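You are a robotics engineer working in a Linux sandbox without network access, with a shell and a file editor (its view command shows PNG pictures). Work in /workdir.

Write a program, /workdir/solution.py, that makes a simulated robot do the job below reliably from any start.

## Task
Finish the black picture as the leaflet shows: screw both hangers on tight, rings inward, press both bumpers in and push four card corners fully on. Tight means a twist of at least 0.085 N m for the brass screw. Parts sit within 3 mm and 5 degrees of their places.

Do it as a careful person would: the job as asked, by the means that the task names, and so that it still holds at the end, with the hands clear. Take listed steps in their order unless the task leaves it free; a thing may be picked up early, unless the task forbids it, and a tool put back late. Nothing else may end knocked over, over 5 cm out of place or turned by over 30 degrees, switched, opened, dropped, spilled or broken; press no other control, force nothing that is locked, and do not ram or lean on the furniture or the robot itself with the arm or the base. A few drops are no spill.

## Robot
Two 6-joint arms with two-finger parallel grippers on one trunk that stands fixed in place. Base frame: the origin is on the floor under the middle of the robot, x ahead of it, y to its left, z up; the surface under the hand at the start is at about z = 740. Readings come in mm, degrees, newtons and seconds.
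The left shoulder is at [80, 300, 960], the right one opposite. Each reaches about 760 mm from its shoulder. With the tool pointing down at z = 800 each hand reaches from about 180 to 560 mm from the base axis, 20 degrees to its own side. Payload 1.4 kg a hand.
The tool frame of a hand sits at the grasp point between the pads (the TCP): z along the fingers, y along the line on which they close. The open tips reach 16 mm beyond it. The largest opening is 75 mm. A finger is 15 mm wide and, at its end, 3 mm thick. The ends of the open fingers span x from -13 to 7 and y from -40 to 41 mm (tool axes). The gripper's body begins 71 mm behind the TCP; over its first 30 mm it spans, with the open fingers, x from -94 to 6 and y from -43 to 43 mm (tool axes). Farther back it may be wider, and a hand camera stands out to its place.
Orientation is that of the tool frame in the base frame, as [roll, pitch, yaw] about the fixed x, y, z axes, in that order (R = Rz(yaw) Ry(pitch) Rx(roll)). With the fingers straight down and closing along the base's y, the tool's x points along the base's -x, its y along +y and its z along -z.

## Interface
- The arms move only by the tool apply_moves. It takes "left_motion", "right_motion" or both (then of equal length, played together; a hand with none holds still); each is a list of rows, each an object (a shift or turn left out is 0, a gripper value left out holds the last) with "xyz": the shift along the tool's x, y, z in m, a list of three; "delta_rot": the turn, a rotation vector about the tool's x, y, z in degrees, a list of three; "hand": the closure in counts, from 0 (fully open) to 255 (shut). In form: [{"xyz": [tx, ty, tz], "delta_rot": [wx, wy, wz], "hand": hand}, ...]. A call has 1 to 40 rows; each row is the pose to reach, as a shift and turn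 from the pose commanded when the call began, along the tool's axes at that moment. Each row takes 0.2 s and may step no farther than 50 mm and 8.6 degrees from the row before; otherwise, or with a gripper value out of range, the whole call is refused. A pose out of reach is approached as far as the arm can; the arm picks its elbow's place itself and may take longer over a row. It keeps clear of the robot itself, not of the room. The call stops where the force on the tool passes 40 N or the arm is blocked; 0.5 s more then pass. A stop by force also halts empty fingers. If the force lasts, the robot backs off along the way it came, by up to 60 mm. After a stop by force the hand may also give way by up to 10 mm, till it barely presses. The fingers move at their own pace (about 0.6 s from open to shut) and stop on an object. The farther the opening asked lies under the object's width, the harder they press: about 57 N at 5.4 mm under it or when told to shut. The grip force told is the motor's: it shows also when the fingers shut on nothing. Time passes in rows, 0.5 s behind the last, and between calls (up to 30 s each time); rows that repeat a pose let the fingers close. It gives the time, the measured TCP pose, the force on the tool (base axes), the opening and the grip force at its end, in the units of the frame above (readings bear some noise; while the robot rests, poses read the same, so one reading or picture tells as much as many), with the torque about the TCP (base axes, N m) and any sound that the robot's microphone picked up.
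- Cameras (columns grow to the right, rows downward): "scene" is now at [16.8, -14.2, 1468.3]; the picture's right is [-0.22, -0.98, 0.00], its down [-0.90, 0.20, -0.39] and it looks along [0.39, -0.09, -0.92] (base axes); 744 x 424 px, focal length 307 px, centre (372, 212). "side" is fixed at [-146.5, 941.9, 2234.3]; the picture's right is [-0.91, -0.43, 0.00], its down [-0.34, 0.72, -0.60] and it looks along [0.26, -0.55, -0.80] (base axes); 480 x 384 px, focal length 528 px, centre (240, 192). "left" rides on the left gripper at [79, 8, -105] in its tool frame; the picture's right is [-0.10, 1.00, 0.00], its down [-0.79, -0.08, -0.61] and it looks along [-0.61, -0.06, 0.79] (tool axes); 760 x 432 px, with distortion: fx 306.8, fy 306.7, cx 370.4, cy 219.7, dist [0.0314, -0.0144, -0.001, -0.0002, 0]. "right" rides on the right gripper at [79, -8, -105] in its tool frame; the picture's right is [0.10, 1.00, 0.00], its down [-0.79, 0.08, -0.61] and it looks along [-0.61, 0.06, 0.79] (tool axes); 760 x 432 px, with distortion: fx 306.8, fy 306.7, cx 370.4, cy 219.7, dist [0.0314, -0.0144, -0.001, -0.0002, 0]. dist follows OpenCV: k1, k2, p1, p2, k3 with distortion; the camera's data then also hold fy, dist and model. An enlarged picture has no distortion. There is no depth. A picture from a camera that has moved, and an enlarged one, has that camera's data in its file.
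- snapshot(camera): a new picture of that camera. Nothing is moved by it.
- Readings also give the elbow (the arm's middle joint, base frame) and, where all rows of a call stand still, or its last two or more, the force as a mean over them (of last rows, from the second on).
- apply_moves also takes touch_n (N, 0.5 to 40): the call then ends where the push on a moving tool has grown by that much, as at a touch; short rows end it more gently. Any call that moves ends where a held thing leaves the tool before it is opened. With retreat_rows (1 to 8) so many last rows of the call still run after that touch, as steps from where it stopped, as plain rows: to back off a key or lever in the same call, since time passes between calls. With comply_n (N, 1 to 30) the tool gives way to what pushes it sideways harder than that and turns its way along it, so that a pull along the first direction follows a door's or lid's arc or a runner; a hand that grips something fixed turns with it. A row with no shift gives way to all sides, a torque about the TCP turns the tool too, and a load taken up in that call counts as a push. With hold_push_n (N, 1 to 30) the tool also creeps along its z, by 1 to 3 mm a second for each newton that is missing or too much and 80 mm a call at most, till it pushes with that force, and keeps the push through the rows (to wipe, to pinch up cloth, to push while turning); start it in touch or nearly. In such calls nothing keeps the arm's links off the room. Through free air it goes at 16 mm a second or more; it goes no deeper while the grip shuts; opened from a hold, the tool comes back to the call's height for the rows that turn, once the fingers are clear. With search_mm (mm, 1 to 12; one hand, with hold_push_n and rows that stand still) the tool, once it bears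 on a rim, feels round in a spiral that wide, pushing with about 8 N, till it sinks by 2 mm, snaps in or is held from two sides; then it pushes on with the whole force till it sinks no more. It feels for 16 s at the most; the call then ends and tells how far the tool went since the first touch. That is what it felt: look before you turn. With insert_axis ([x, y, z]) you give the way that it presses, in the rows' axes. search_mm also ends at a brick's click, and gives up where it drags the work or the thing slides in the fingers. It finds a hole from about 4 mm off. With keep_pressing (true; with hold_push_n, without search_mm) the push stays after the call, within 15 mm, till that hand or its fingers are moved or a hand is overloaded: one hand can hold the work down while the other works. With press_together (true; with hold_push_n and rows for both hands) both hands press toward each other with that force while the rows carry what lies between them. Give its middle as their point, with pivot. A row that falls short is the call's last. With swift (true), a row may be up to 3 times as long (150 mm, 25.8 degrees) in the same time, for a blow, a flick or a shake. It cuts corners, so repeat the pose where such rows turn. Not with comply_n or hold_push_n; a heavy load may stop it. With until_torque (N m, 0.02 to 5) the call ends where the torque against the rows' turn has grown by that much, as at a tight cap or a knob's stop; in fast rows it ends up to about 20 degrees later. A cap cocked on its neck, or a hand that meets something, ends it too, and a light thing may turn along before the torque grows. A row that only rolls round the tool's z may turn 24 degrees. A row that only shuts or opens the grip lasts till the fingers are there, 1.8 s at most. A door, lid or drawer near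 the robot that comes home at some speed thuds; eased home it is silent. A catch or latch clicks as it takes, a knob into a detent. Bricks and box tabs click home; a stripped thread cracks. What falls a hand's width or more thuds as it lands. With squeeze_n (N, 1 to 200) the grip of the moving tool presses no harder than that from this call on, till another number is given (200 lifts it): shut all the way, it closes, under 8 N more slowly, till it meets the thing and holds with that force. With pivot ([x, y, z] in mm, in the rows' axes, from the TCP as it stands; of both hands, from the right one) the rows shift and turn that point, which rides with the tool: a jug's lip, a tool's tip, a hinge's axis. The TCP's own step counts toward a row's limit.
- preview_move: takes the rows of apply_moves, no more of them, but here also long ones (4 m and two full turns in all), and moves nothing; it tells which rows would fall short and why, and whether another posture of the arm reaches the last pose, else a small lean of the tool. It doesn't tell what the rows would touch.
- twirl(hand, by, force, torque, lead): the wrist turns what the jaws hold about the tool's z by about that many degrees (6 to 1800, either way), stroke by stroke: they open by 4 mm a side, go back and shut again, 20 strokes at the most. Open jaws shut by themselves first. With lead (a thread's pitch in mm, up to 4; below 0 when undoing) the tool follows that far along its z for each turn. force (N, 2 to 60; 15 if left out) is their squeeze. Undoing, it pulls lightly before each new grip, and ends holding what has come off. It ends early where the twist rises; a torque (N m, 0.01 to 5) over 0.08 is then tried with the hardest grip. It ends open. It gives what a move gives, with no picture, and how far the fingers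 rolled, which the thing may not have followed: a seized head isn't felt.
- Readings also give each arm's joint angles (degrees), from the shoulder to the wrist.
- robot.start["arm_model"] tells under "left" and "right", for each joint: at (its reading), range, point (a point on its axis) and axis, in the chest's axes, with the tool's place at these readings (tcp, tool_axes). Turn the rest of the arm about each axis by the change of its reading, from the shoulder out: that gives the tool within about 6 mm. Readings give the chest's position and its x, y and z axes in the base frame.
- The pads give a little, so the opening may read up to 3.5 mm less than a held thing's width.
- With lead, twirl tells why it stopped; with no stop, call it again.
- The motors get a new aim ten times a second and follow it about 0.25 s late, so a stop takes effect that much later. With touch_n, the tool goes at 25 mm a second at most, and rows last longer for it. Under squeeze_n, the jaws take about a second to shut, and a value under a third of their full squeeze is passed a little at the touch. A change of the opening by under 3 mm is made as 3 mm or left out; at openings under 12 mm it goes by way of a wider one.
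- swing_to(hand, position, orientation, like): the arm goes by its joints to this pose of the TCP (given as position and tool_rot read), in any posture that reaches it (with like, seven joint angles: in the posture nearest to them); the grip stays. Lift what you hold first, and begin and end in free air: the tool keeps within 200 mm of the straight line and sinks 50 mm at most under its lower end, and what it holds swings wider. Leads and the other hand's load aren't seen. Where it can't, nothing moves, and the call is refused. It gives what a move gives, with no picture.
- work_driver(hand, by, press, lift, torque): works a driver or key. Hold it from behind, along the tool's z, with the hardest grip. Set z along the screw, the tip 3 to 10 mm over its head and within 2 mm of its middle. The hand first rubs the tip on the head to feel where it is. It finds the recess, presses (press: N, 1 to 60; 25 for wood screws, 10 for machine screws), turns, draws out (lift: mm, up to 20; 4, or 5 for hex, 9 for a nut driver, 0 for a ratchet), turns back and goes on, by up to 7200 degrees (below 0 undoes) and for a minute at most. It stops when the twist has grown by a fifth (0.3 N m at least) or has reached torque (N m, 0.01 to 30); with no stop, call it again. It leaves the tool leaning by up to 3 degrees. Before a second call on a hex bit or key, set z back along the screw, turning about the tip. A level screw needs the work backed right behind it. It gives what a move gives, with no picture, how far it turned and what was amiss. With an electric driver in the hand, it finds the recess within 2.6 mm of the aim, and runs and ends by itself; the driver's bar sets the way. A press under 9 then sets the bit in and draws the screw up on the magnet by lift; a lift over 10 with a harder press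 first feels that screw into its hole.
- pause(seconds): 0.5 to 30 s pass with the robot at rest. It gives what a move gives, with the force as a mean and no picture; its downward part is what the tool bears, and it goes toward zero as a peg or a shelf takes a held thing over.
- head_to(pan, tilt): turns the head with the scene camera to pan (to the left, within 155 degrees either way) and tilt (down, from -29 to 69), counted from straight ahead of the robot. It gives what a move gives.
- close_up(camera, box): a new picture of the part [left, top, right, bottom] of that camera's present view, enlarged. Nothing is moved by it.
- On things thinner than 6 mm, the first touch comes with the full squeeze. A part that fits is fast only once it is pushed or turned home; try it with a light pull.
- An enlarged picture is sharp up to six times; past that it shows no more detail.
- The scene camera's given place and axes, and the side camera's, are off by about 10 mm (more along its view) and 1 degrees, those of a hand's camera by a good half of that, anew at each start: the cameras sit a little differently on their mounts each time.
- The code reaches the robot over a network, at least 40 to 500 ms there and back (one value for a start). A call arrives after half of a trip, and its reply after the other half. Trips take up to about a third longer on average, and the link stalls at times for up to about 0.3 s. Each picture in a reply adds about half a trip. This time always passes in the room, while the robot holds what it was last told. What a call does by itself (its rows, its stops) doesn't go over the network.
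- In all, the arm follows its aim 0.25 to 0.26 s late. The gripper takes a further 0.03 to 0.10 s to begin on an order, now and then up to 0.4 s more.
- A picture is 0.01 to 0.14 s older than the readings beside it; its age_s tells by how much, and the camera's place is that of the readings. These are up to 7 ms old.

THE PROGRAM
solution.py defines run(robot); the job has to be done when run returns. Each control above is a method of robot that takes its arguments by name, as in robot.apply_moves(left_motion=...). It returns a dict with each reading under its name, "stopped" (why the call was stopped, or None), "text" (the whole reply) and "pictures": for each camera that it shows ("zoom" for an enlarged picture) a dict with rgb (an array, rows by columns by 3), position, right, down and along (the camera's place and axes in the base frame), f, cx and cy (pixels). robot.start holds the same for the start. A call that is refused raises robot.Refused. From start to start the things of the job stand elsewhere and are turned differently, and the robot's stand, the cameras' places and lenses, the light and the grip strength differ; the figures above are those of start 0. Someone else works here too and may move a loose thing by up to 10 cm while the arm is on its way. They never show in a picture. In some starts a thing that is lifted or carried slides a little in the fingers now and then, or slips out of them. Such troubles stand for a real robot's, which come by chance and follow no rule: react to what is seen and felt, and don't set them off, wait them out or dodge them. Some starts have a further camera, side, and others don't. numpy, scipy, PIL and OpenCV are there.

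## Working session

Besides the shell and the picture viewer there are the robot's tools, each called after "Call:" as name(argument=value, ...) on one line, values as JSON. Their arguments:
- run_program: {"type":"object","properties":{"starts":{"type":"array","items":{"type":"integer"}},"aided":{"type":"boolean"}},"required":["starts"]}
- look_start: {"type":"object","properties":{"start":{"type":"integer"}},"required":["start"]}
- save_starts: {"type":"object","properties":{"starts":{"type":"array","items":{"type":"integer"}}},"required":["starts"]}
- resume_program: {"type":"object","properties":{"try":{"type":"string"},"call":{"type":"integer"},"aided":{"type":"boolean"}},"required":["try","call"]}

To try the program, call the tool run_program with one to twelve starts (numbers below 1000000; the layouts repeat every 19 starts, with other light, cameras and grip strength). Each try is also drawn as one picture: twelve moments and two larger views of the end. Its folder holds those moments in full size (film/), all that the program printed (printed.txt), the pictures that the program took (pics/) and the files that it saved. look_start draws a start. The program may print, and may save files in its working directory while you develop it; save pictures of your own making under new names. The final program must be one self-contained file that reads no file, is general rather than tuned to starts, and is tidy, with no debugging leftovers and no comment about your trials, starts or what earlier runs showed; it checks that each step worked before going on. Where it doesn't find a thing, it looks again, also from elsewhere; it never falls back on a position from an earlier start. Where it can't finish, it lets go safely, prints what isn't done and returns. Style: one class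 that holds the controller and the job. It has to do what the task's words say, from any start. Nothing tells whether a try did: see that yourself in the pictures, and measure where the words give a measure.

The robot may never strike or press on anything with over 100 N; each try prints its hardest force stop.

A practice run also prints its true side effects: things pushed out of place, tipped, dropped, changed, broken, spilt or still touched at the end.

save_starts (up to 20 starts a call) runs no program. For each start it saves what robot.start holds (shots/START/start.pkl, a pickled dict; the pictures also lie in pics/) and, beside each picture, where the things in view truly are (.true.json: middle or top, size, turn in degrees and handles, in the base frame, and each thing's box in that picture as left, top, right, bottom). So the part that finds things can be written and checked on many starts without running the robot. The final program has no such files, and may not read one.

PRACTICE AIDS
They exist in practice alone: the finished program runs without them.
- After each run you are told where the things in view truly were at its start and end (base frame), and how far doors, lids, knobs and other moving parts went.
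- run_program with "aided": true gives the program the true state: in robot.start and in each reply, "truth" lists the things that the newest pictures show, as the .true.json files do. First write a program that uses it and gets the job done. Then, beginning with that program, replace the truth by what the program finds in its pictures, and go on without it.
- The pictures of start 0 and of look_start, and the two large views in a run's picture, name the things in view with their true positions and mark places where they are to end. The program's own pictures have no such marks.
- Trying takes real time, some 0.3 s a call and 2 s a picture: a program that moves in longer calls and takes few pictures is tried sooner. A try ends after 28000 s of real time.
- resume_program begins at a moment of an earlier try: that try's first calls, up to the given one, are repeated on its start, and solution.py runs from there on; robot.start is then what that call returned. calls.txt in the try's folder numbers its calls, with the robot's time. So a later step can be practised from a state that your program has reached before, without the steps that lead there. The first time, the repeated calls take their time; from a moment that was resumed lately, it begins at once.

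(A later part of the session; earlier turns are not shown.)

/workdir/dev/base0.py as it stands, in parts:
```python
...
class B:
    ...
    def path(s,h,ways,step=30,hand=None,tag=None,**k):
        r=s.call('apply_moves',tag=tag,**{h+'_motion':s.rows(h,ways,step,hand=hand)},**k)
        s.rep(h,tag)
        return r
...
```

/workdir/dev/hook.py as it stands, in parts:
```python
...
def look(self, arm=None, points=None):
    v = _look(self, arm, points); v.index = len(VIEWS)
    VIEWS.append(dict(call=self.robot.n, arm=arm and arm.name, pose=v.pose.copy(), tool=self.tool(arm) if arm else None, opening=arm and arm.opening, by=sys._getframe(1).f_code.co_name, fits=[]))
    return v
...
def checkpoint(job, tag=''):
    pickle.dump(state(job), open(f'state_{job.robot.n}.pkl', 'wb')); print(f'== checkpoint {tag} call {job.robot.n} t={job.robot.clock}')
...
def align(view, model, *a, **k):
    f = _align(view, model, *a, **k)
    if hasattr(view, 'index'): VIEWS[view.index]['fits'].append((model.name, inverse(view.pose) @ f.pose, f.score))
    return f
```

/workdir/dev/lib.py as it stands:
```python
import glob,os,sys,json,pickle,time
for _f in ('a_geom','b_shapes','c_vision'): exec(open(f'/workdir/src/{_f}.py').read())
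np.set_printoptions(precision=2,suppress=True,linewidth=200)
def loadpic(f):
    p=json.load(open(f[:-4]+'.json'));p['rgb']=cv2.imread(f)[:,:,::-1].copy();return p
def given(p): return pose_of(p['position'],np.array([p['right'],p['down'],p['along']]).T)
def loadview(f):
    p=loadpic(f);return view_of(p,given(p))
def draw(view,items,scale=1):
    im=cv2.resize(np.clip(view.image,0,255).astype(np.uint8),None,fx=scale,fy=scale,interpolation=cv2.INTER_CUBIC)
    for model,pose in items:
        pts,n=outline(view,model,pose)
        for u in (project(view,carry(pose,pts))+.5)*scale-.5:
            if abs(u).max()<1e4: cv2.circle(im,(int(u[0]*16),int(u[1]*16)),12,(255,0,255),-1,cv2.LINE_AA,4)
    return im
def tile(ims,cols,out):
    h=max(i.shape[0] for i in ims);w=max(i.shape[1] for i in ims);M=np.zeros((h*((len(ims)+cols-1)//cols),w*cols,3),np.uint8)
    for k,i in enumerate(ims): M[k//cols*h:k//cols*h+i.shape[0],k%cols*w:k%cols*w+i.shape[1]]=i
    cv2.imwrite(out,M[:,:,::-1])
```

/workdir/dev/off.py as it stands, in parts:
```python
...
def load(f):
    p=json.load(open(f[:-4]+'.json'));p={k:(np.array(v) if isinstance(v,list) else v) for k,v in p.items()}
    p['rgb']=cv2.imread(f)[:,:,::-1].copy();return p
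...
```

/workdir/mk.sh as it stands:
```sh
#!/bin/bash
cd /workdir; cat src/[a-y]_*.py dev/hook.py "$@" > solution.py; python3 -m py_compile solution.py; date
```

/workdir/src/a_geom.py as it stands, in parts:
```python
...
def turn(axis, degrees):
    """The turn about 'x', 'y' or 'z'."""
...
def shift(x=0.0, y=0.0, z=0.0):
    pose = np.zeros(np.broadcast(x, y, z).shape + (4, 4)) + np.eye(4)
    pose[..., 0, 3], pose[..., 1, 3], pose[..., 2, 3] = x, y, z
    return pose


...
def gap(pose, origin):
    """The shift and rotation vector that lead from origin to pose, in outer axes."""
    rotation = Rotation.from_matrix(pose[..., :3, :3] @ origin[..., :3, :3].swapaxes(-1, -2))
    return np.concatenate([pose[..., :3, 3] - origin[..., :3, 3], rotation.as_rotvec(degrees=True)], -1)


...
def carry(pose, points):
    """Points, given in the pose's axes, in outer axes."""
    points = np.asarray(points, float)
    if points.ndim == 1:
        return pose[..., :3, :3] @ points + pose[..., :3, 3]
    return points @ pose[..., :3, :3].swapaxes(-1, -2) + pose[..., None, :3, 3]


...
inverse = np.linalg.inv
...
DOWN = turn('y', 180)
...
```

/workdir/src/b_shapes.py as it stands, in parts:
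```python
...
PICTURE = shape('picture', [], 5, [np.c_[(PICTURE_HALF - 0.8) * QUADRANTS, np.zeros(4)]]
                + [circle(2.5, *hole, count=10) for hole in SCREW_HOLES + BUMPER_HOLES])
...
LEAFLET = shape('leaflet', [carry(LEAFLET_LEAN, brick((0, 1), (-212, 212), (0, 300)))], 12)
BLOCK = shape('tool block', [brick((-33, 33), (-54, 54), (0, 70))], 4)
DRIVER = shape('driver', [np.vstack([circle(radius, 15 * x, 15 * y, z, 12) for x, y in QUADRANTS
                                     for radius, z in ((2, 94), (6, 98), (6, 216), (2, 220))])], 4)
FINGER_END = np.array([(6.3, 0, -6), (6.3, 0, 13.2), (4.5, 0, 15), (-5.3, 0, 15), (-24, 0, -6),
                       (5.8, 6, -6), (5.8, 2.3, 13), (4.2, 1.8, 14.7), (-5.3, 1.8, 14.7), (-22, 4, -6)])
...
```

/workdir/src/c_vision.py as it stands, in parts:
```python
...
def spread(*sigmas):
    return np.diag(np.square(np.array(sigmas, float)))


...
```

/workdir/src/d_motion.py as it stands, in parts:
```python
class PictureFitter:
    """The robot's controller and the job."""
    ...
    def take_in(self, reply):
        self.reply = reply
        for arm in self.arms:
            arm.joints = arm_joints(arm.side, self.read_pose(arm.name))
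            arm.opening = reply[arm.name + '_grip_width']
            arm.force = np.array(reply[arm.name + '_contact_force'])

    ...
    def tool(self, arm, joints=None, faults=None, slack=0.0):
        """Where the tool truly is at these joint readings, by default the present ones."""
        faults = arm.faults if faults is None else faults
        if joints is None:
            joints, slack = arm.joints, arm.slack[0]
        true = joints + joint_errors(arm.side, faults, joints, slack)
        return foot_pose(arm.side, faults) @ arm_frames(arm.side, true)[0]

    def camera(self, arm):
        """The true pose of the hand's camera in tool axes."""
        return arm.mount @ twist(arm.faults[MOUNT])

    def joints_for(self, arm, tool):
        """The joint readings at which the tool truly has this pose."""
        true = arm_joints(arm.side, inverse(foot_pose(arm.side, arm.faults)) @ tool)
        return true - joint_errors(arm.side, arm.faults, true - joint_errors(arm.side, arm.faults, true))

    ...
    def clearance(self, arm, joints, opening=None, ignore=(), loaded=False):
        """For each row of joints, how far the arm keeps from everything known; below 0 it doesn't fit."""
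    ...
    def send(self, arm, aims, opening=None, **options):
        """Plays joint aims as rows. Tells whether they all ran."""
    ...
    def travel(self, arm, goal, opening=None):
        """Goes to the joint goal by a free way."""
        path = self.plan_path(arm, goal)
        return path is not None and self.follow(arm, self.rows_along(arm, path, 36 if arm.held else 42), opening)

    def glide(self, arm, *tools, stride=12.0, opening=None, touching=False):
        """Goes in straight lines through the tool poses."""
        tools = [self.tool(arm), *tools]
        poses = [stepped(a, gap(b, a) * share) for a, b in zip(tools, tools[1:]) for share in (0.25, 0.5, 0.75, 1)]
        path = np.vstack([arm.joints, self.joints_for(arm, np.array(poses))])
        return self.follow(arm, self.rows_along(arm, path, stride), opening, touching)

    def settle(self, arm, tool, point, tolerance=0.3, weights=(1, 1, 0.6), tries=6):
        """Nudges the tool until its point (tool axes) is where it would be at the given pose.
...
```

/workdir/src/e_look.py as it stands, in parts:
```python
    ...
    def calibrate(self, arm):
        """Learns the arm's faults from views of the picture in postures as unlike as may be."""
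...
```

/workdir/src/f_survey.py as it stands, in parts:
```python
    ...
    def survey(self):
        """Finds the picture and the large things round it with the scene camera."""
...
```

Call:
run_program(starts=[1], aided=true)

```text
start 1: the program ran to its end; ended at 10 s after 14 calls; force stops 0; side effects: none; picture: runs/009_start1/film.png
truly, at the start (base frame, mm): corner protector middle [418.0, 298.0, 754.0], turned 178.0 degrees; corner protector middle [415.0, 198.0, 754.0], turned 178.0 degrees; corner protector middle [531.0, 194.0, 754.0], turned 178.0 degrees; corner protector middle [534.0, 294.0, 754.0], turned 178.0 degrees; strap hanger middle [349.0, -331.0, 751.0], turned -7.0 degrees; strap hanger middle [432.0, -417.0, 762.0], turned -158.0 degrees; brass screw middle [555.0, -303.0, 759.0], turned 163.0 degrees; wall bumper middle [483.0, -404.0, 759.0], turned 84.0 degrees; brass screw middle [394.0, -350.0, 759.0], turned -105.0 degrees; corner board middle [475.0, 246.0, 745.0], turned -92.0 degrees; electric cross screwdriver middle [572.0, -413.0, 910.0], turned -96.0 degrees; way bar (green end pushed in: it drives in; red: o middle [567.0, -413.0, 859.0], slid to 5.0 (shut -5.0, open 5.0); hanger board middle [491.0, -375.0, 748.0], turned -96.0 degrees; electric cross screwdriver shaft middle [572.0, -414.0, 806.0], turned to -0.0 degrees (shut 0.0, open 360.0); tool block middle [572.0, -414.0, 786.0], turned -96.0 degrees
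truly, at the end (base frame, mm): corner protector middle [418.0, 298.0, 754.0], turned 178.0 degrees; corner protector middle [415.0, 198.0, 754.0], turned 178.0 degrees; corner protector middle [531.0, 194.0, 754.0], turned 178.0 degrees; corner protector middle [534.0, 294.0, 754.0], turned 178.0 degrees; strap hanger middle [349.0, -331.0, 751.0], turned -7.0 degrees; strap hanger middle [432.0, -417.0, 762.0], turned -158.0 degrees; brass screw middle [555.0, -303.0, 759.0], turned 163.0 degrees; wall bumper middle [483.0, -404.0, 759.0], turned 84.0 degrees; brass screw middle [394.0, -350.0, 759.0], turned -105.0 degrees; wall bumper middle [590.0, -248.0, 748.0], turned -48.0 degrees; electric cross screwdriver middle [572.0, -413.0, 910.0], turned -96.0 degrees; hanger board middle [491.0, -375.0, 748.0], turned -96.0 degrees
truly, parts that move: way bar (green end pushed in: it drives in; red: o slides from -5 (shut) to 5 (open) mm: 5 at the start, 5 to 5 on the way, 5 at the end; electric cross screwdriver shaft turns from 0 (shut) to 360 (open) degrees: -0 at the start, -0 to -0 on the way, -0 at the end
```

```bash
cd /workdir && cat runs/009_start1/out.txt; python3 show.py 009_start1 2 1 0:3 4 6 10
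```

```text
True
pic [512.94 -64.31 824.     0.     0.     0.26]
board [  -2.99 -313.05  -73.71    0.08   -0.06   -6.14]
board [-25.47 312.67 -73.4    0.02   0.08  -1.73]
[240.41  57.42 -82.24   0.19  -0.09 -19.22] 0.78
[  74.63 -349.83  -67.16   -0.17    0.11   -6.34] 0.66
[  71.81 -349.25  -74.38   -0.01    0.03   -5.94] 0.64
== checkpoint  call 7 t=5.4
wall 14.971692323684692 cpu 1.126964854 views 11
```

View /tmp/m.png

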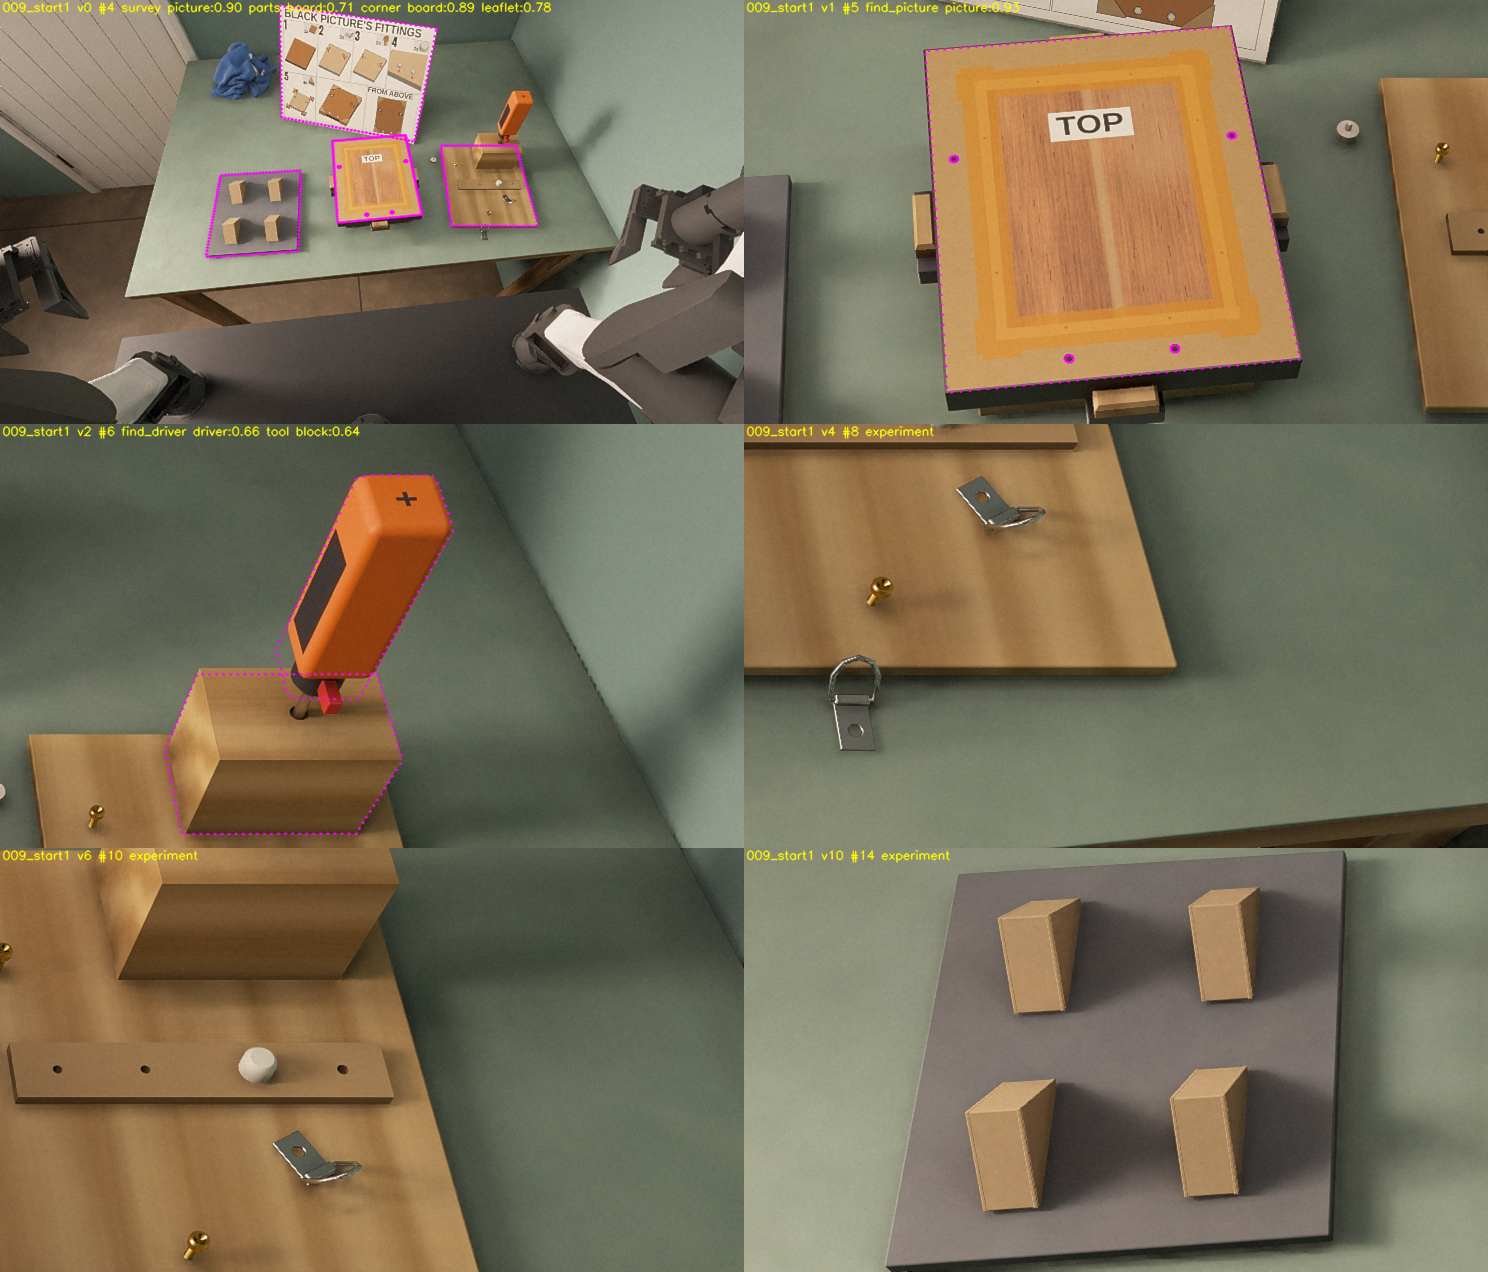

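```bash
cd /workdir && sed -i 's/((2, 94), (6, 98), (6, 216), (2, 220))/((2, 111), (6, 115), (6, 216), (2, 220))/' src/b_shapes.py && grep -o '"name": "tool block"[^}]*' shots/1/pics/*.true.json | head -2; cat > dev/e7.py <<'EOF'
def report(job,arm):
    print(arm.name,'faults',arm.faults,'stiction',arm.stiction)
    for s in arm.sightings: print('   ',s.joints,gap(job.tool(arm,s.joints,None,s.slack)@job.camera(arm)@s.seen,s.place))
    if arm.finger_sighting: print('   fingers',gap(job.camera(arm)@arm.finger_sighting.seen,np.eye(4)))
def experiment(robot):
    job=PictureFitter(robot)
    print(job.survey())
    for arm in job.arms[::-1]:
        print(job.calibrate(arm),robot.n,robot.clock);report(job,arm)
    checkpoint(job)
EOF
./mk.sh dev/e7.py
```

```text
shots/1/pics/000_left.true.json:"name": "tool block", "centre": [572.0, -414.0, 786.0], "size": [105.0, 70.0, 70.0], "yaw": -96.0, "tilt": 0, "foot_top_z": [751.0, 821.0], "box": [-27, 257, 61, 314]
shots/1/pics/000_right.true.json:"name": "tool block", "centre": [572.0, -414.0, 786.0], "size": [105.0, 70.0, 70.0], "yaw": -96.0, "tilt": 0, "foot_top_z": [751.0, 821.0], "box": [375, 259, 444, 324]
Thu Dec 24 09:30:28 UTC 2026
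```

Call:
run_program(starts=[1], aided=true)

```text
start 1: the program ran to its end; ended at 55 s after 33 calls; force stops 0; side effects: none; picture: runs/010_start1/film.png
truly, at the start (base frame, mm): corner protector middle [418.0, 298.0, 754.0], turned 178.0 degrees; corner protector middle [415.0, 198.0, 754.0], turned 178.0 degrees; corner protector middle [531.0, 194.0, 754.0], turned 178.0 degrees; corner protector middle [534.0, 294.0, 754.0], turned 178.0 degrees; strap hanger middle [349.0, -331.0, 751.0], turned -7.0 degrees; strap hanger middle [432.0, -417.0, 762.0], turned -158.0 degrees; brass screw middle [555.0, -303.0, 759.0], turned 163.0 degrees; wall bumper middle [483.0, -404.0, 759.0], turned 84.0 degrees; brass screw middle [394.0, -350.0, 759.0], turned -105.0 degrees; corner board middle [475.0, 246.0, 745.0], turned -92.0 degrees; electric cross screwdriver middle [572.0, -413.0, 910.0], turned -96.0 degrees; way bar (green end pushed in: it drives in; red: o middle [567.0, -413.0, 859.0], slid to 5.0 (shut -5.0, open 5.0); hanger board middle [491.0, -375.0, 748.0], turned -96.0 degrees; electric cross screwdriver shaft middle [572.0, -414.0, 806.0], turned to -0.0 degrees (shut 0.0, open 360.0); tool block middle [572.0, -414.0, 786.0], turned -96.0 degrees
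truly, at the end (base frame, mm): corner protector middle [418.0, 298.0, 754.0], turned 178.0 degrees; corner protector middle [415.0, 198.0, 754.0], turned 178.0 degrees; corner protector middle [531.0, 194.0, 754.0], turned 178.0 degrees; corner protector middle [534.0, 294.0, 754.0], turned 178.0 degrees; strap hanger middle [432.0, -417.0, 762.0], turned -158.0 degrees; brass screw middle [555.0, -303.0, 759.0], turned 163.0 degrees; wall bumper middle [483.0, -404.0, 759.0], turned 84.0 degrees; brass screw middle [394.0, -350.0, 759.0], turned -105.0 degrees; black picture frame middle [500.0, -66.0, 813.0], turned -90.0 degrees; picture cradle middle [500.0, -66.0, 777.0], turned -90.0 degrees; corner board middle [475.0, 246.0, 745.0], turned -92.0 degrees; hanger board middle [491.0, -375.0, 748.0], turned -96.0 degrees; electric cross screwdriver middle [572.0, -413.0, 910.0], turned -96.0 degrees; way bar (green end pushed in: it drives in; red: o middle [567.0, -413.0, 859.0], slid to 5.0 (shut -5.0, open 5.0)
truly, parts that move: way bar (green end pushed in: it drives in; red: o slides from -5 (shut) to 5 (open) mm: 5 at the start, 5 to 5 on the way, 5 at the end; electric cross screwdriver shaft turns from 0 (shut) to 360 (open) degrees: -0 at the start, -0 to -0 on the way, -0 at the end
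```

```bash
cd /workdir && cat runs/010_start1/out.txt; python3 show.py 010_start1 3 .7 3:18
```

```text
True
True 19 28.0
left faults [ 0.95 -0.3  -0.45  1.06 -3.35 -3.1   0.04  0.11  0.56  0.66 -0.17 16.88  4.1  -1.11  0.33 -0.04  0.04  3.76  5.25  3.11  0.64 -0.19 -0.04] stiction [0.18 0.44 0.43 0.25 0.23 0.29]
    [-38.19  42.78  45.66  71.56   1.05 -47.55] [-0.17 -1.51 -1.31 -0.14  0.01 -0.01]
    [-17.86  31.21  83.4   44.89 -36.83 -19.15] [ 0.07 -0.92 -0.24  0.04 -0.12 -0.15]
    [-43.7    6.78 120.24   8.4    8.89 -19.43] [ 0.19  0.37 -0.13  0.14  0.02  0.14]
    [-58.47  39.37  76.08  39.21  40.29  29.47] [-0.74  0.27  0.41 -0.12 -0.13  0.09]
    [-46.47  53.73  36.89  73.78  15.93 104.4 ] [ 0.21  0.56  0.09 -0.27  0.44  0.03]
    [-36.82  29.61  85.28  33.48  -4.2   37.04] [-0.03  0.19  0.59 -0.   -0.03  0.02]
   fingers [ 0.03  0.02 -0.09  0.19  0.88 -0.01]
True 33 54.9
right faults [-0.16 -1.28  0.68 -0.84  0.62 -1.34  0.06  0.05  0.37  0.55 -0.1  14.4  -0.36  0.81 -0.24  0.09 -0.01  1.21 -0.28 -2.27  0.03 -0.13 -0.15] stiction [0.18 0.35 0.29 0.23 0.29 0.24]
    [ 42.82  40.5   63.96  65.89 -24.4  103.56] [ 0.4  -0.12 -1.41  0.1   0.25 -0.04]
    [ 14.1   37.74  69.97  64.54  28.55 109.4 ] [-0.2   0.32  0.1   0.09 -0.24 -0.17]
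    [  8.09   4.31 120.14  23.68  28.98  68.01] [ 0.07 -0.81  0.1  -0.11  0.27  0.5 ]
    [ 36.45   8.81 123.01   8.75 -14.62  13.47] [-0.28  0.13  0.23 -0.12  0.19  0.04]
    [ 22.62  29.89  78.51  54.4    7.09 -39.52] [-0.09 -0.56  0.63  0.25  0.05 -0.15]
    [ 55.81  27.31  87.56  57.34 -42.05 -47.72] [-1.52  0.06  0.99  0.31 -0.05  0.17]
   fingers [ 0.02 -0.02 -0.06 -0.1   0.66 -0.06]
== checkpoint  call 33 t=54.9
wall 72.56907391548157 cpu 3.403459589 views 17
```

View /tmp/m.png

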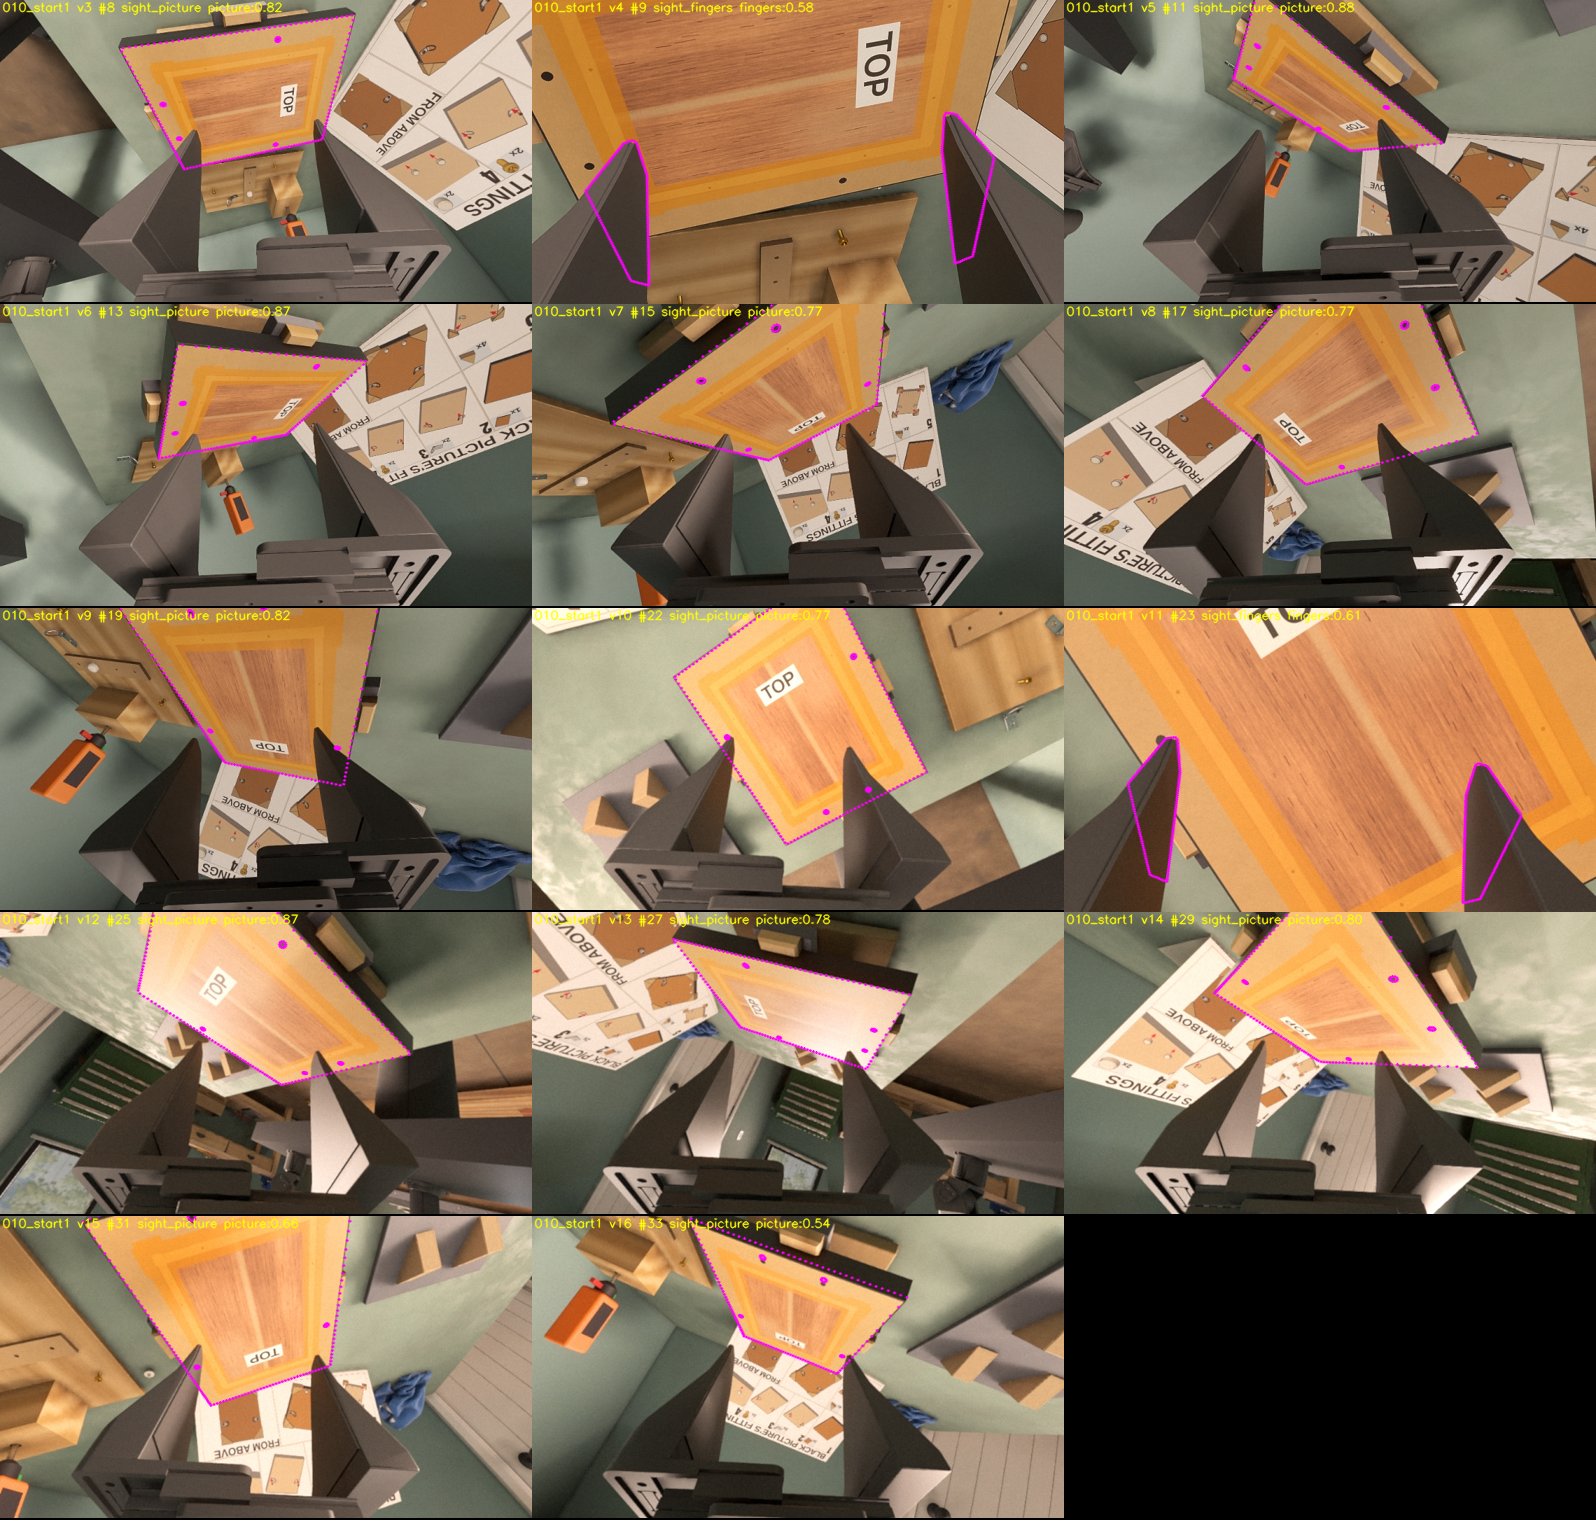

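```bash
cd /workdir && sed -i "s/brick((-33, 33), (-54, 54), (0, 70))/brick((-35, 35), (-52.5, 52.5), (0, 70))/" src/b_shapes.py && cat >> dev/hook.py <<'EOF'
def resume(robot, path):
    job = PictureFitter.__new__(PictureFitter); job.robot = robot
    job.__dict__.update(pickle.load(open('/workdir/runs/' + path, 'rb')))
    M = {m.name: m for m in globals().values() if isinstance(m, Record) and hasattr(m, 'pieces')}
    for p in job.parts + [job.driver]:
        if hasattr(p, 'model'): p.model = M[p.model.name]
    robot.n = int(path.split('_')[-1][:-4])
    job.take_in(robot.pause(seconds=0.5))
    return job
def report(job,arm):
    print(arm.name,'faults',arm.faults,'stiction',arm.stiction)
    for s in arm.sightings: print('   ',s.joints,gap(job.tool(arm,s.joints,None,s.slack)@job.camera(arm)@s.seen,s.place))
    if arm.finger_sighting: print('   fingers',gap(job.camera(arm)@arm.finger_sighting.seen,np.eye(4)))
EOF
cat > dev/e8.py <<'EOF'
def experiment(robot):
    job=resume(robot,'010_start1/state_33.pkl');arm=job.arms[0];log=[]
    def rec(tag,pic=False):
        seen=None
        if pic:
            v=job.look(arm);f=align(v,PICTURE,job.picture,spread(10,10,10,4,4,4),(14,10,6,3,2));seen=inverse(v.pose)@f.pose
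        r=job.reply;log.append(dict(tag=tag,aim=arm.aim.copy(),q=arm.joints.copy(),F=arm.force,T=r['right_wrist_torque'],seen=seen))
        print(tag,'z',round(job.tool(arm)[2,3],1),'aim-q',arm.aim-arm.joints,'F',arm.force,r['right_wrist_torque'],(gap(f.pose,job.picture),round(f.score,2)) if pic else '')
    for k,(x,y,yaw,th,ph) in enumerate([(-50,-40,0,0,0),(-30,-20,20,30,0),(-40,-40,-40,0,25)]):
        T=job.picture@shift(x,y,0)@turn('z',yaw)@turn('y',-th)@turn('x',ph)@DOWN
        T=shift(z=824-carry(T,FINGER_END*(1,0,1))[:,2].min())@T
        q=job.joints_for(arm,shift(z=30)@T);print(q,job.clearance(arm,q))
        if not job.travel(arm,q,0): continue
        job.glide(arm,shift(z=5)@T);print('settle',job.settle(arm,shift(z=4)@T,(0,0,15)),robot.n)
        rec((k,4),1);base=arm.aim-job.joints_for(arm,shift(z=4)@T)
        for z in np.arange(2,-30,-2.):
            job.send(arm,np.array([job.joints_for(arm,shift(z=z)@T)+base]));rec((k,z),z%6==0)
            if arm.force[2]>26: break
        for z in np.arange(z+3,6,3.):
            job.send(arm,np.array([job.joints_for(arm,shift(z=z)@T)+base]));rec((k,z))
        job.glide(arm,shift(z=40)@T)
    pickle.dump(log,open('log.pkl','wb'))
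EOF
./mk.sh dev/e8.py
```

```text
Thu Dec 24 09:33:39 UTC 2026
```

Call:
resume_program(try="010_start1", call=33, aided=true)

```text
start 1: the program ran to its end; ended at 175 s after 126 calls; force stops 0; side effects: none; picture: runs/011_start1/film.png
truly, at the start (base frame, mm): corner protector middle [418.0, 298.0, 754.0], turned 178.0 degrees; corner protector middle [415.0, 198.0, 754.0], turned 178.0 degrees; corner protector middle [531.0, 194.0, 754.0], turned 178.0 degrees; corner protector middle [534.0, 294.0, 754.0], turned 178.0 degrees; strap hanger middle [349.0, -331.0, 751.0], turned -7.0 degrees; strap hanger middle [432.0, -417.0, 762.0], turned -158.0 degrees; brass screw middle [555.0, -303.0, 759.0], turned 163.0 degrees; wall bumper middle [483.0, -404.0, 759.0], turned 84.0 degrees; brass screw middle [394.0, -350.0, 759.0], turned -105.0 degrees; corner board middle [475.0, 246.0, 745.0], turned -92.0 degrees; electric cross screwdriver middle [572.0, -413.0, 910.0], turned -96.0 degrees; way bar (green end pushed in: it drives in; red: o middle [567.0, -413.0, 859.0], slid to 5.0 (shut -5.0, open 5.0); hanger board middle [491.0, -375.0, 748.0], turned -96.0 degrees; electric cross screwdriver shaft middle [572.0, -414.0, 806.0], turned to -0.0 degrees (shut 0.0, open 360.0); tool block middle [572.0, -414.0, 786.0], turned -96.0 degrees
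truly, at the end (base frame, mm): corner protector middle [418.0, 298.0, 754.0], turned 178.0 degrees; corner protector middle [415.0, 198.0, 754.0], turned 178.0 degrees; corner protector middle [531.0, 194.0, 754.0], turned 178.0 degrees; corner protector middle [534.0, 294.0, 754.0], turned 178.0 degrees; strap hanger middle [349.0, -331.0, 751.0], turned -7.0 degrees; strap hanger middle [432.0, -417.0, 762.0], turned -158.0 degrees; brass screw middle [555.0, -303.0, 759.0], turned 163.0 degrees; wall bumper middle [483.0, -404.0, 759.0], turned 84.0 degrees; wall bumper middle [590.0, -248.0, 748.0], turned -48.0 degrees; black picture frame middle [500.0, -66.0, 813.0], turned -90.0 degrees; picture cradle middle [500.0, -66.0, 777.0], turned -90.0 degrees; hanger board middle [491.0, -375.0, 748.0], turned -96.0 degrees; electric cross screwdriver middle [572.0, -413.0, 910.0], turned -96.0 degrees; electric cross screwdriver shaft middle [572.0, -414.0, 806.0], turned to -0.0 degrees (shut 0.0, open 360.0); tool block middle [572.0, -414.0, 786.0], turned -96.0 degrees; hanger leaflet middle [823.0, -40.0, 873.0], turned -111.0 degrees
truly, parts that move: way bar (green end pushed in: it drives in; red: o slides from -5 (shut) to 5 (open) mm: 5 at the start, 5 to 5 on the way, 5 at the end; electric cross screwdriver shaft turns from 0 (shut) to 360 (open) degrees: -0 at the start, -0 to -0 on the way, -0 at the end
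```

```bash
cd /workdir && cat runs/011*/out.txt | sed 's/np.float64//g; s/  */ /g'
```

```text
[ 24.51 50.81 56.85 72.59 -0.43 -22.74] [29.3]
settle 0.7041394716034303 42
(0, 4) z 843.5 aim-q [ 0.17 -0.38 0.33 -0.23 -0.28 -0.22] F [7.4 2.9 0.1] [-0.03, 0.02, 0.08] (array([-0.05, 2.14, 2.46, -1.93, 0.21, -0.27]), (0.59))
(0, (2.0)) z 840.7 aim-q [ 0.23 -0.34 0.1 0.06 -0.24 -0.28] F [6.7 2.5 0.9] [-0.01, 0.05, -0.05] 
(0, (0.0)) z 840.2 aim-q [ 0.14 -0.36 0.47 -0.38 -0.28 -0.29] F [2.3 0.3 1. ] [0.04, 0.02, 0.0] (array([-0.25, 1.79, 1.02, -1.21, 0.63, -0.04]), (0.64))
(0, (-2.0)) z 840.1 aim-q [ 0.19 -0.17 0.58 -0.59 -0.24 -0.24] F [0.5 0.3 2.4] [0.01, -0.04, 0.0] 
(0, (-4.0)) z 840.0 aim-q [ 0.13 -0.07 0.83 -0.94 -0.24 -0.28] F [2.5 0.3 3.8] [0.02, 0.01, -0.02] 
(0, (-6.0)) z 839.9 aim-q [ 0.19 0.2 0.79 -1.04 -0.29 -0.24] F [4. 1.9 4. ] [0.0, -0.03, -0.01] (array([-0.01, 1.64, 0.87, -1.35, 0.59, -0.16]), (0.61))
(0, (-8.0)) z 839.7 aim-q [ 0.21 0.33 0.97 -1.35 -0.29 -0.26] F [-1.1 0.1 3.8] [-0.04, 0.03, -0.02] 
(0, (-10.0)) z 839.8 aim-q [ 0.2 0.57 1.04 -1.56 -0.25 -0.25] F [3.9 0.8 5. ] [0.0, 0.03, 0.0] 
(0, (-12.0)) z 839.8 aim-q [ 0.32 0.96 0.79 -1.58 -0.31 -0.27] F [7. 3.4 5.5] [-0.07, 0.08, 0.0] (array([ 0.01, 0.85, 1.16, -1.79, 0.54, -0.29]), (0.58))
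(0, (-14.0)) z 839.3 aim-q [ 0.1 1.07 0.96 -1.77 -0.27 -0.25] F [-1.7 -2.4 6.3] [-0.02, -0.01, 0.01] 
(0, (-16.0)) z 839.6 aim-q [ 0.11 1.2 1.25 -2.19 -0.27 -0.26] F [5.3 2.7 7.1] [-0.08, 0.09, -0.01] 
(0, (-18.0)) z 839.3 aim-q [ 0.18 1.36 1.36 -2.46 -0.27 -0.23] F [-0.5 -0.4 7.6] [0.0, 0.0, -0.01] (array([-0.37, 1.46, 0.69, -1.64, 0.36, -0.38]), (0.58))
(0, (-20.0)) z 839.3 aim-q [ 0.14 1.48 1.6 -2.82 -0.27 -0.2 ] F [0.2 0. 8.3] [0.02, 0.04, -0.03] 
(0, (-22.0)) z 839.2 aim-q [ 0.13 1.6 1.83 -3.16 -0.27 -0.19] F [ 1. -0.3 9. ] [-0.03, 0.03, -0.04] 
(0, (-24.0)) z 839.1 aim-q [ 0.14 1.73 2.02 -3.49 -0.27 -0.19] F [0.8 0.3 9.7] [-0.05, 0.04, 0.0] (array([ 1.31, 1.71, 0.43, -1.52, 0.46, -0.44]), (0.63))
(0, (-26.0)) z 839.0 aim-q [ 0.14 1.87 2.21 -3.82 -0.27 -0.19] F [ 1.8 1.1 10.4] [-0.06, 0.04, 0.02] 
(0, (-28.0)) z 838.6 aim-q [ 0.12 1.97 2.39 -4.1 -0.27 -0.27] F [ 3.4 1.3 12.6] [-0.05, 0.07, -0.01] 
(0, (-25.0)) z 839.0 aim-q [ 0.21 1.95 1.85 -3.4 -0.32 -0.26] F [1.5 1.3 9.8] [-0.03, 0.07, 0.01] 
(0, (-22.0)) z 839.5 aim-q [ 0.09 1.83 1.48 -2.92 -0.32 -0.24] F [1.6 0.2 7.7] [-0.01, 0.05, 0.03] 
(0, (-19.0)) z 839.4 aim-q [ 0.16 1.7 1.02 -2.24 -0.28 -0.21] F [ 1.8 -0.5 8.6] [-0.02, 0.08, 0.01] 
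(0, (-16.0)) z 839.6 aim-q [ 0.16 1.51 0.71 -1.74 -0.28 -0.21] F [ 0.3 -0.7 6.8] [-0.04, 0.07, -0.02] 
(0, (-13.0)) z 839.7 aim-q [ 0.16 1.37 0.31 -1.19 -0.28 -0.22] F [-0.9 -1.1 4.9] [-0.02, 0.06, -0.02] 
(0, (-10.0)) z 839.8 aim-q [ 0.16 1.19 -0.03 -0.67 -0.28 -0.22] F [-1.2 -0.9 4. ] [-0.04, 0.05, 0.0] 
(0, (-7.0)) z 839.9 aim-q [ 0.16 0.92 -0.23 -0.3 -0.32 -0.21] F [-2. -1.3 2. ] [-0.02, 0.03, -0.01] 
(0, (-4.0)) z 840.0 aim-q [ 0.22 0.79 -0.66 0.27 -0.32 -0.27] F [-1.6 -1.5 0.1] [0.0, 0.02, 0.04] 
(0, (-1.0)) z 840.4 aim-q [ 0.23 0.27 -0.35 0.17 -0.34 -0.28] F [-1.7 -0.4 0.3] [0.02, 0.02, -0.02] 
(0, (2.0)) z 840.5 aim-q [ 0.2 0.13 -0.8 0.61 -0.29 -0.25] F [-2.4 -0.6 0.8] [-0.01, 0.0, -0.02] 
(0, (5.0)) z 843.0 aim-q [ 0.19 0.01 -0.7 0.55 -0.33 -0.25] F [ 0.4 -0.1 0.1] [0.01, -0.01, 0.03] 
[28.81 29.08 95.87 25.41 -4.67 -6.01] [29.1]
settle 0.2976043429172764 83
(1, 4) z 843.6 aim-q [-0.15 -0.35 0.32 -0.22 0.21 0.19] F [ 0.8 2. -1.4] [0.02, -0.01, 0.0] (array([ 0.55, -0.15, 0.86, -0.04, 0.06, -0.49]), (0.68))
(1, (2.0)) z 843.6 aim-q [-0.12 -0.22 0.54 -0.38 0.21 0.15] F [-0.2 -0.3 -0.1] [0.04, -0.02, -0.01] 
(1, (0.0)) z 843.5 aim-q [-0.16 -0.06 0.69 -0.49 0.25 0.18] F [-0.7 1.1 0.1] [-0.03, 0.02, -0.01] (array([ 0.55, -0.09, 0.57, -0.15, 0.11, -0.5 ]), (0.68))
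(1, (-2.0)) z 843.6 aim-q [-0.11 0.17 0.75 -0.47 0.16 0.12] F [ 0.9 -0.1 2. ] [-0.04, 0.01, 0.02] 
(1, (-4.0)) z 842.0 aim-q [-0.05 0.22 0.77 -0.54 0.18 0.15] F [0.5 1.1 0.7] [-0.04, 0.0, -0.05] 
(1, (-6.0)) z 840.6 aim-q [-0.05 0.28 0.79 -0.52 0.19 0.15] F [-1. 0.9 1.5] [0.03, 0.08, -0.04] (array([ 0.96, -0.6 , 0.31, -0.1 , 0.2 , -0.63]), (0.67))
(1, (-8.0)) z 840.7 aim-q [-0.06 0.56 0.84 -0.75 0.15 0.06] F [-0.7 -0.2 3.2] [-0.01, 0.02, -0.05] 
(1, (-10.0)) z 840.8 aim-q [-0.06 0.8 0.95 -1. 0.21 0.15] F [2.5 2.7 3.7] [-0.02, 0.06, -0.03] 
(1, (-12.0)) z 840.5 aim-q [-0.08 0.99 1.05 -1.18 0.18 0.07] F [-0.5 -0.3 4.1] [-0.06, 0.04, -0.01] (array([ 0.93, -0.41, 0.25, -0.05, 0.12, -0.54]), (0.67))
(1, (-14.0)) z 840.6 aim-q [-0.06 1.17 1.3 -1.61 0.17 0.05] F [-0.4 -0.4 4.9] [0.0, 0.09, 0.0] 
(1, (-16.0)) z 840.1 aim-q [-0.05 1.29 1.34 -1.37 0.21 0.02] F [0. 0.2 4. ] [0.01, 0.04, -0.01] 
(1, (-18.0)) z 840.0 aim-q [ 0.04 1.48 1.51 -1.72 -0.04 -0.06] F [-0.8 -0.7 7.1] [-0.04, 0.05, -0.05] (array([ 1.09, -0.55, -0.2 , -0.08, 0.24, -0.53]), (0.68))
(1, (-20.0)) z 839.9 aim-q [ 0.01 1.69 1.56 -1.67 0.01 -0.05] F [-2.2 -0.7 5.7] [-0.02, 0.03, 0.0] 
(1, (-22.0)) z 839.9 aim-q [ 0.03 1.95 1.61 -1.88 0. -0.07] F [-2.4 -0.9 8.7] [0.0, 0.08, 0.02] 
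(1, (-24.0)) z 840.0 aim-q [-0.05 2.13 1.79 -2.05 0.12 0.07] F [-3.6 -1.9 9.2] [-0.03, 0.06, 0.0] (array([ 0.77, -0.29, -0.22, -0.14, 0.26, -0.64]), (0.7))
(1, (-26.0)) z 839.7 aim-q [-0.02 2.36 1.73 -1.92 0.13 0.03] F [-1.5 0.5 6.7] [-0.06, 0.17, -0.04] 
(1, (-28.0)) z 839.6 aim-q [ 0.04 2.56 1.82 -1.99 0.02 -0.04] F [-3.1 0.1 11. ] [-0.1, 0.04, -0.03] 
(1, (-25.0)) z 839.9 aim-q [ 0.03 2.3 1.5 -1.31 0.03 -0.04] F [-1.5 -0.9 8.7] [-0.02, 0.1, 0.0] 
(1, (-22.0)) z 840.1 aim-q [ 0.04 1.98 1.28 -0.78 0.03 -0.05] F [-1.2 -0.7 6.9] [-0.05, 0.07, 0.0] 
(1, (-19.0)) z 840.1 aim-q [ 0.01 1.64 1.05 -0.21 0.04 -0.02] F [-3.6 -0.6 5.8] [0.01, 0.01, -0.03] 
(1, (-16.0)) z 840.5 aim-q [-0.02 1.38 0.79 0.31 0.01 -0.08] F [-3. -0.5 3.3] [-0.04, -0.03, -0.01] 
(1, (-13.0)) z 840.6 aim-q [-0.01 1.06 0.56 0.85 0.05 -0.01] F [-1.6 0.8 2.8] [-0.02, -0.04, 0.01] 
(1, (-10.0)) z 840.9 aim-q [ 0.02 0.77 0.37 1.23 0.03 -0.02] F [-0.1 0.2 0.8] [0.06, -0.09, -0.02] 
(1, (-7.0)) z 840.9 aim-q [ 0.03 0.43 0.44 0.81 0. -0.07] F [-1.2 -1. -0.1] [0.03, -0.1, -0.03] 
(1, (-4.0)) z 841.1 aim-q [ 0.03 0.14 0.4 0.63 0.05 -0.04] F [-1. -0.6 -0.8] [0.04, -0.07, 0.0] 
(1, (-1.0)) z 841.2 aim-q [-0.01 -0.1 0.23 0.53 0.07 -0.07] F [ 0.5 0.2 -0.5] [0.04, -0.04, -0.06] 
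(1, (2.0)) z 841.6 aim-q [ 0.02 -0.33 0.13 0.37 0.01 -0.07] F [ 4.4 3.1 -1.8] [0.02, -0.1, -0.01] 
(1, (5.0)) z 842.8 aim-q [ 0.01 -0.36 -0.09 0.11 0.07 -0.03] F [-0.9 0.4 -0.9] [-0.03, 0.0, 0.02] 
[ 16.49 29.45 98.4 31.2 13.31 -57.35] [28.53]
settle 1.3244336485889117 125
(2, 4) z 841.2 aim-q [-0.18 -0.36 0.33 -0.21 -0.25 -0.18] F [ 3.4 1.4 -1.7] [0.04, -0.03, 0.04] (array([ 1.53, -0.08, -0.09, -0.15, -0.08, -0.01]), (0.64))
(2, (2.0)) z 840.2 aim-q [-0.05 -0.25 0.38 -0.21 -0.2 -0.12] F [ 1.8 0.2 -0.5] [-0.01, 0.01, 0.03] 
(2, (0.0)) z 840.6 aim-q [-0.08 0.01 0.47 -0.18 -0.16 0. ] F [ 0.5 -1. 0.9] [-0.01, 0.03, 0.04] (array([ 1.88, -0.69, -0.65, -0.08, -0.07, -0.1 ]), (0.63))
(2, (-2.0)) z 839.8 aim-q [-0.05 0.21 0.44 -0.21 -0.15 -0.03] F [ 0.9 0.2 -0.6] [-0.01, 0.06, 0.03] 
(2, (-4.0)) z 839.0 aim-q [-0.08 0.34 0.46 -0.16 -0.2 -0.09] F [0.3 0.6 0.2] [0.04, 0.05, 0.01] 
(2, (-6.0)) z 838.5 aim-q [-0.06 0.51 0.57 -0.43 -0.18 -0.02] F [-0.7 -1.2 2.8] [-0.06, 0.0, 0.01] (array([ 1.89, -0.88, -0.96, -0.08, -0.04, -0.08]), (0.63))
(2, (-8.0)) z 838.3 aim-q [-0.07 0.66 0.7 -0.54 -0.32 -0.06] F [-0.3 -0.8 1.7] [-0.02, 0.05, -0.01] 
(2, (-10.0)) z 838.3 aim-q [-0.15 0.91 0.86 -0.88 -0.21 -0.02] F [ 1.4 -0.8 3.3] [-0.04, 0.04, 0.0] 
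(2, (-12.0)) z 838.2 aim-q [-0. 1.14 0.78 -0.72 -0.48 -0.07] F [-1.5 -0.7 3.4] [-0.04, 0.06, 0.01] (array([ 1.59, -0.98, -1.3 , -0.12, -0.04, 0. ]), (0.64))
(2, (-14.0)) z 838.1 aim-q [ 0.01 1.27 0.95 -0.9 -0.67 -0.01] F [-0.5 -0.6 4.7] [-0.03, 0.04, 0.01] 
(2, (-16.0)) z 837.9 aim-q [ 0.03 1.5 0.93 -0.87 -0.88 -0.06] F [-0.8 -0.8 4.6] [-0.05, 0.05, 0.02] 
(2, (-18.0)) z 837.7 aim-q [ 0. 1.7 1.03 -1.08 -0.92 -0.01] F [-1.1 -0.5 5.5] [-0.04, 0.02, 0.03] (array([ 1.03, -0.69, -1.93, -0.35, 0.1 , -0.01]), (0.63))
(2, (-20.0)) z 837.9 aim-q [ 0.06 1.91 1.12 -1.14 -1.1 0. ] F [ 0.3 -1.4 5.3] [-0.06, 0.08, 0.0] 
(2, (-22.0)) z 837.6 aim-q [ 0.1 2.02 1.23 -1.22 -1.47 0.01] F [-4.6 -1.9 6.4] [-0.03, 0.03, 0.05] 
(2, (-24.0)) z 837.2 aim-q [ 0.17 2.29 1.03 -0.96 -1.71 0.03] F [-2.9 -2.4 6.6] [-0.05, -0.04, -0.03] (array([ 1.12, -0.12, -2.1 , -0.37, -0.03, 0.06]), (0.64))
(2, (-26.0)) z 837.2 aim-q [ 0.14 2.41 1.28 -1.12 -1.77 -0.02] F [-2.8 -0.7 7.3] [-0.02, 0.05, 0.04] 
(2, (-28.0)) z 837.2 aim-q [ 0.28 2.6 1.29 -1.1 -2.19 0.01] F [-0.7 -1.7 8.9] [-0.1, 0.03, -0.05] 
(2, (-25.0)) z 837.3 aim-q [ 0.24 2.24 1.1 -0.55 -2.18 0.04] F [-2.8 -1.9 8.1] [-0.05, 0.01, 0.01] 
(2, (-22.0)) z 837.4 aim-q [ 0.41 1.9 0.9 -0.02 -2.21 -0.02] F [-1.7 -1.2 5.2] [-0.01, -0.09, 0.0] 
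(2, (-19.0)) z 837.7 aim-q [ 0.23 1.61 0.65 0.54 -2.17 0.05] F [ 2.2 -0.4 3.4] [0.02, -0.05, 0.05] 
(2, (-16.0)) z 837.7 aim-q [ 0.25 1.23 0.47 1.09 -2.18 0.04] F [-1.6 -0.7 3.1] [0.05, -0.02, 0.0] 
(2, (-13.0)) z 837.9 aim-q [ 0.13 0.87 0.48 1.29 -1.86 0.14] F [-1.2 0.4 1.7] [0.06, -0.05, 0.03] 
(2, (-10.0)) z 838.0 aim-q [ 0.21 0.58 0.23 1.74 -1.8 0.13] F [-0.6 0.2 1.3] [0.07, -0.02, 0.02] 
(2, (-7.0)) z 838.3 aim-q [ 0.15 0.27 0.23 1.76 -1.48 0.06] F [ 0. -0.2 -0.1] [0.08, -0.03, 0.04] 
(2, (-4.0)) z 838.5 aim-q [ 0.23 0.04 0.14 1.56 -1.15 0.17] F [ 3.3 1.5 -1.4] [0.07, -0.05, 0.01] 
(2, (-1.0)) z 838.7 aim-q [ 0.12 -0.14 -0. 1.25 -0.81 0.16] F [-1. -0.1 -1.2] [0.04, -0.02, 0.0] 
(2, (2.0)) z 838.9 aim-q [ 0.11 -0.39 -0.06 0.75 -0.73 0.14] F [-0.2 -0.4 -1.4] [0.02, -0.05, -0.02] 
(2, (5.0)) z 839.9 aim-q [ 0.04 -0.49 -0.16 0.41 -0.43 0.2 ] F [-3.9 -0.3 -0.3] [0.06, -0.05, 0.01] 
wall 181.3469045162201 cpu 1.835711657 views 18
```

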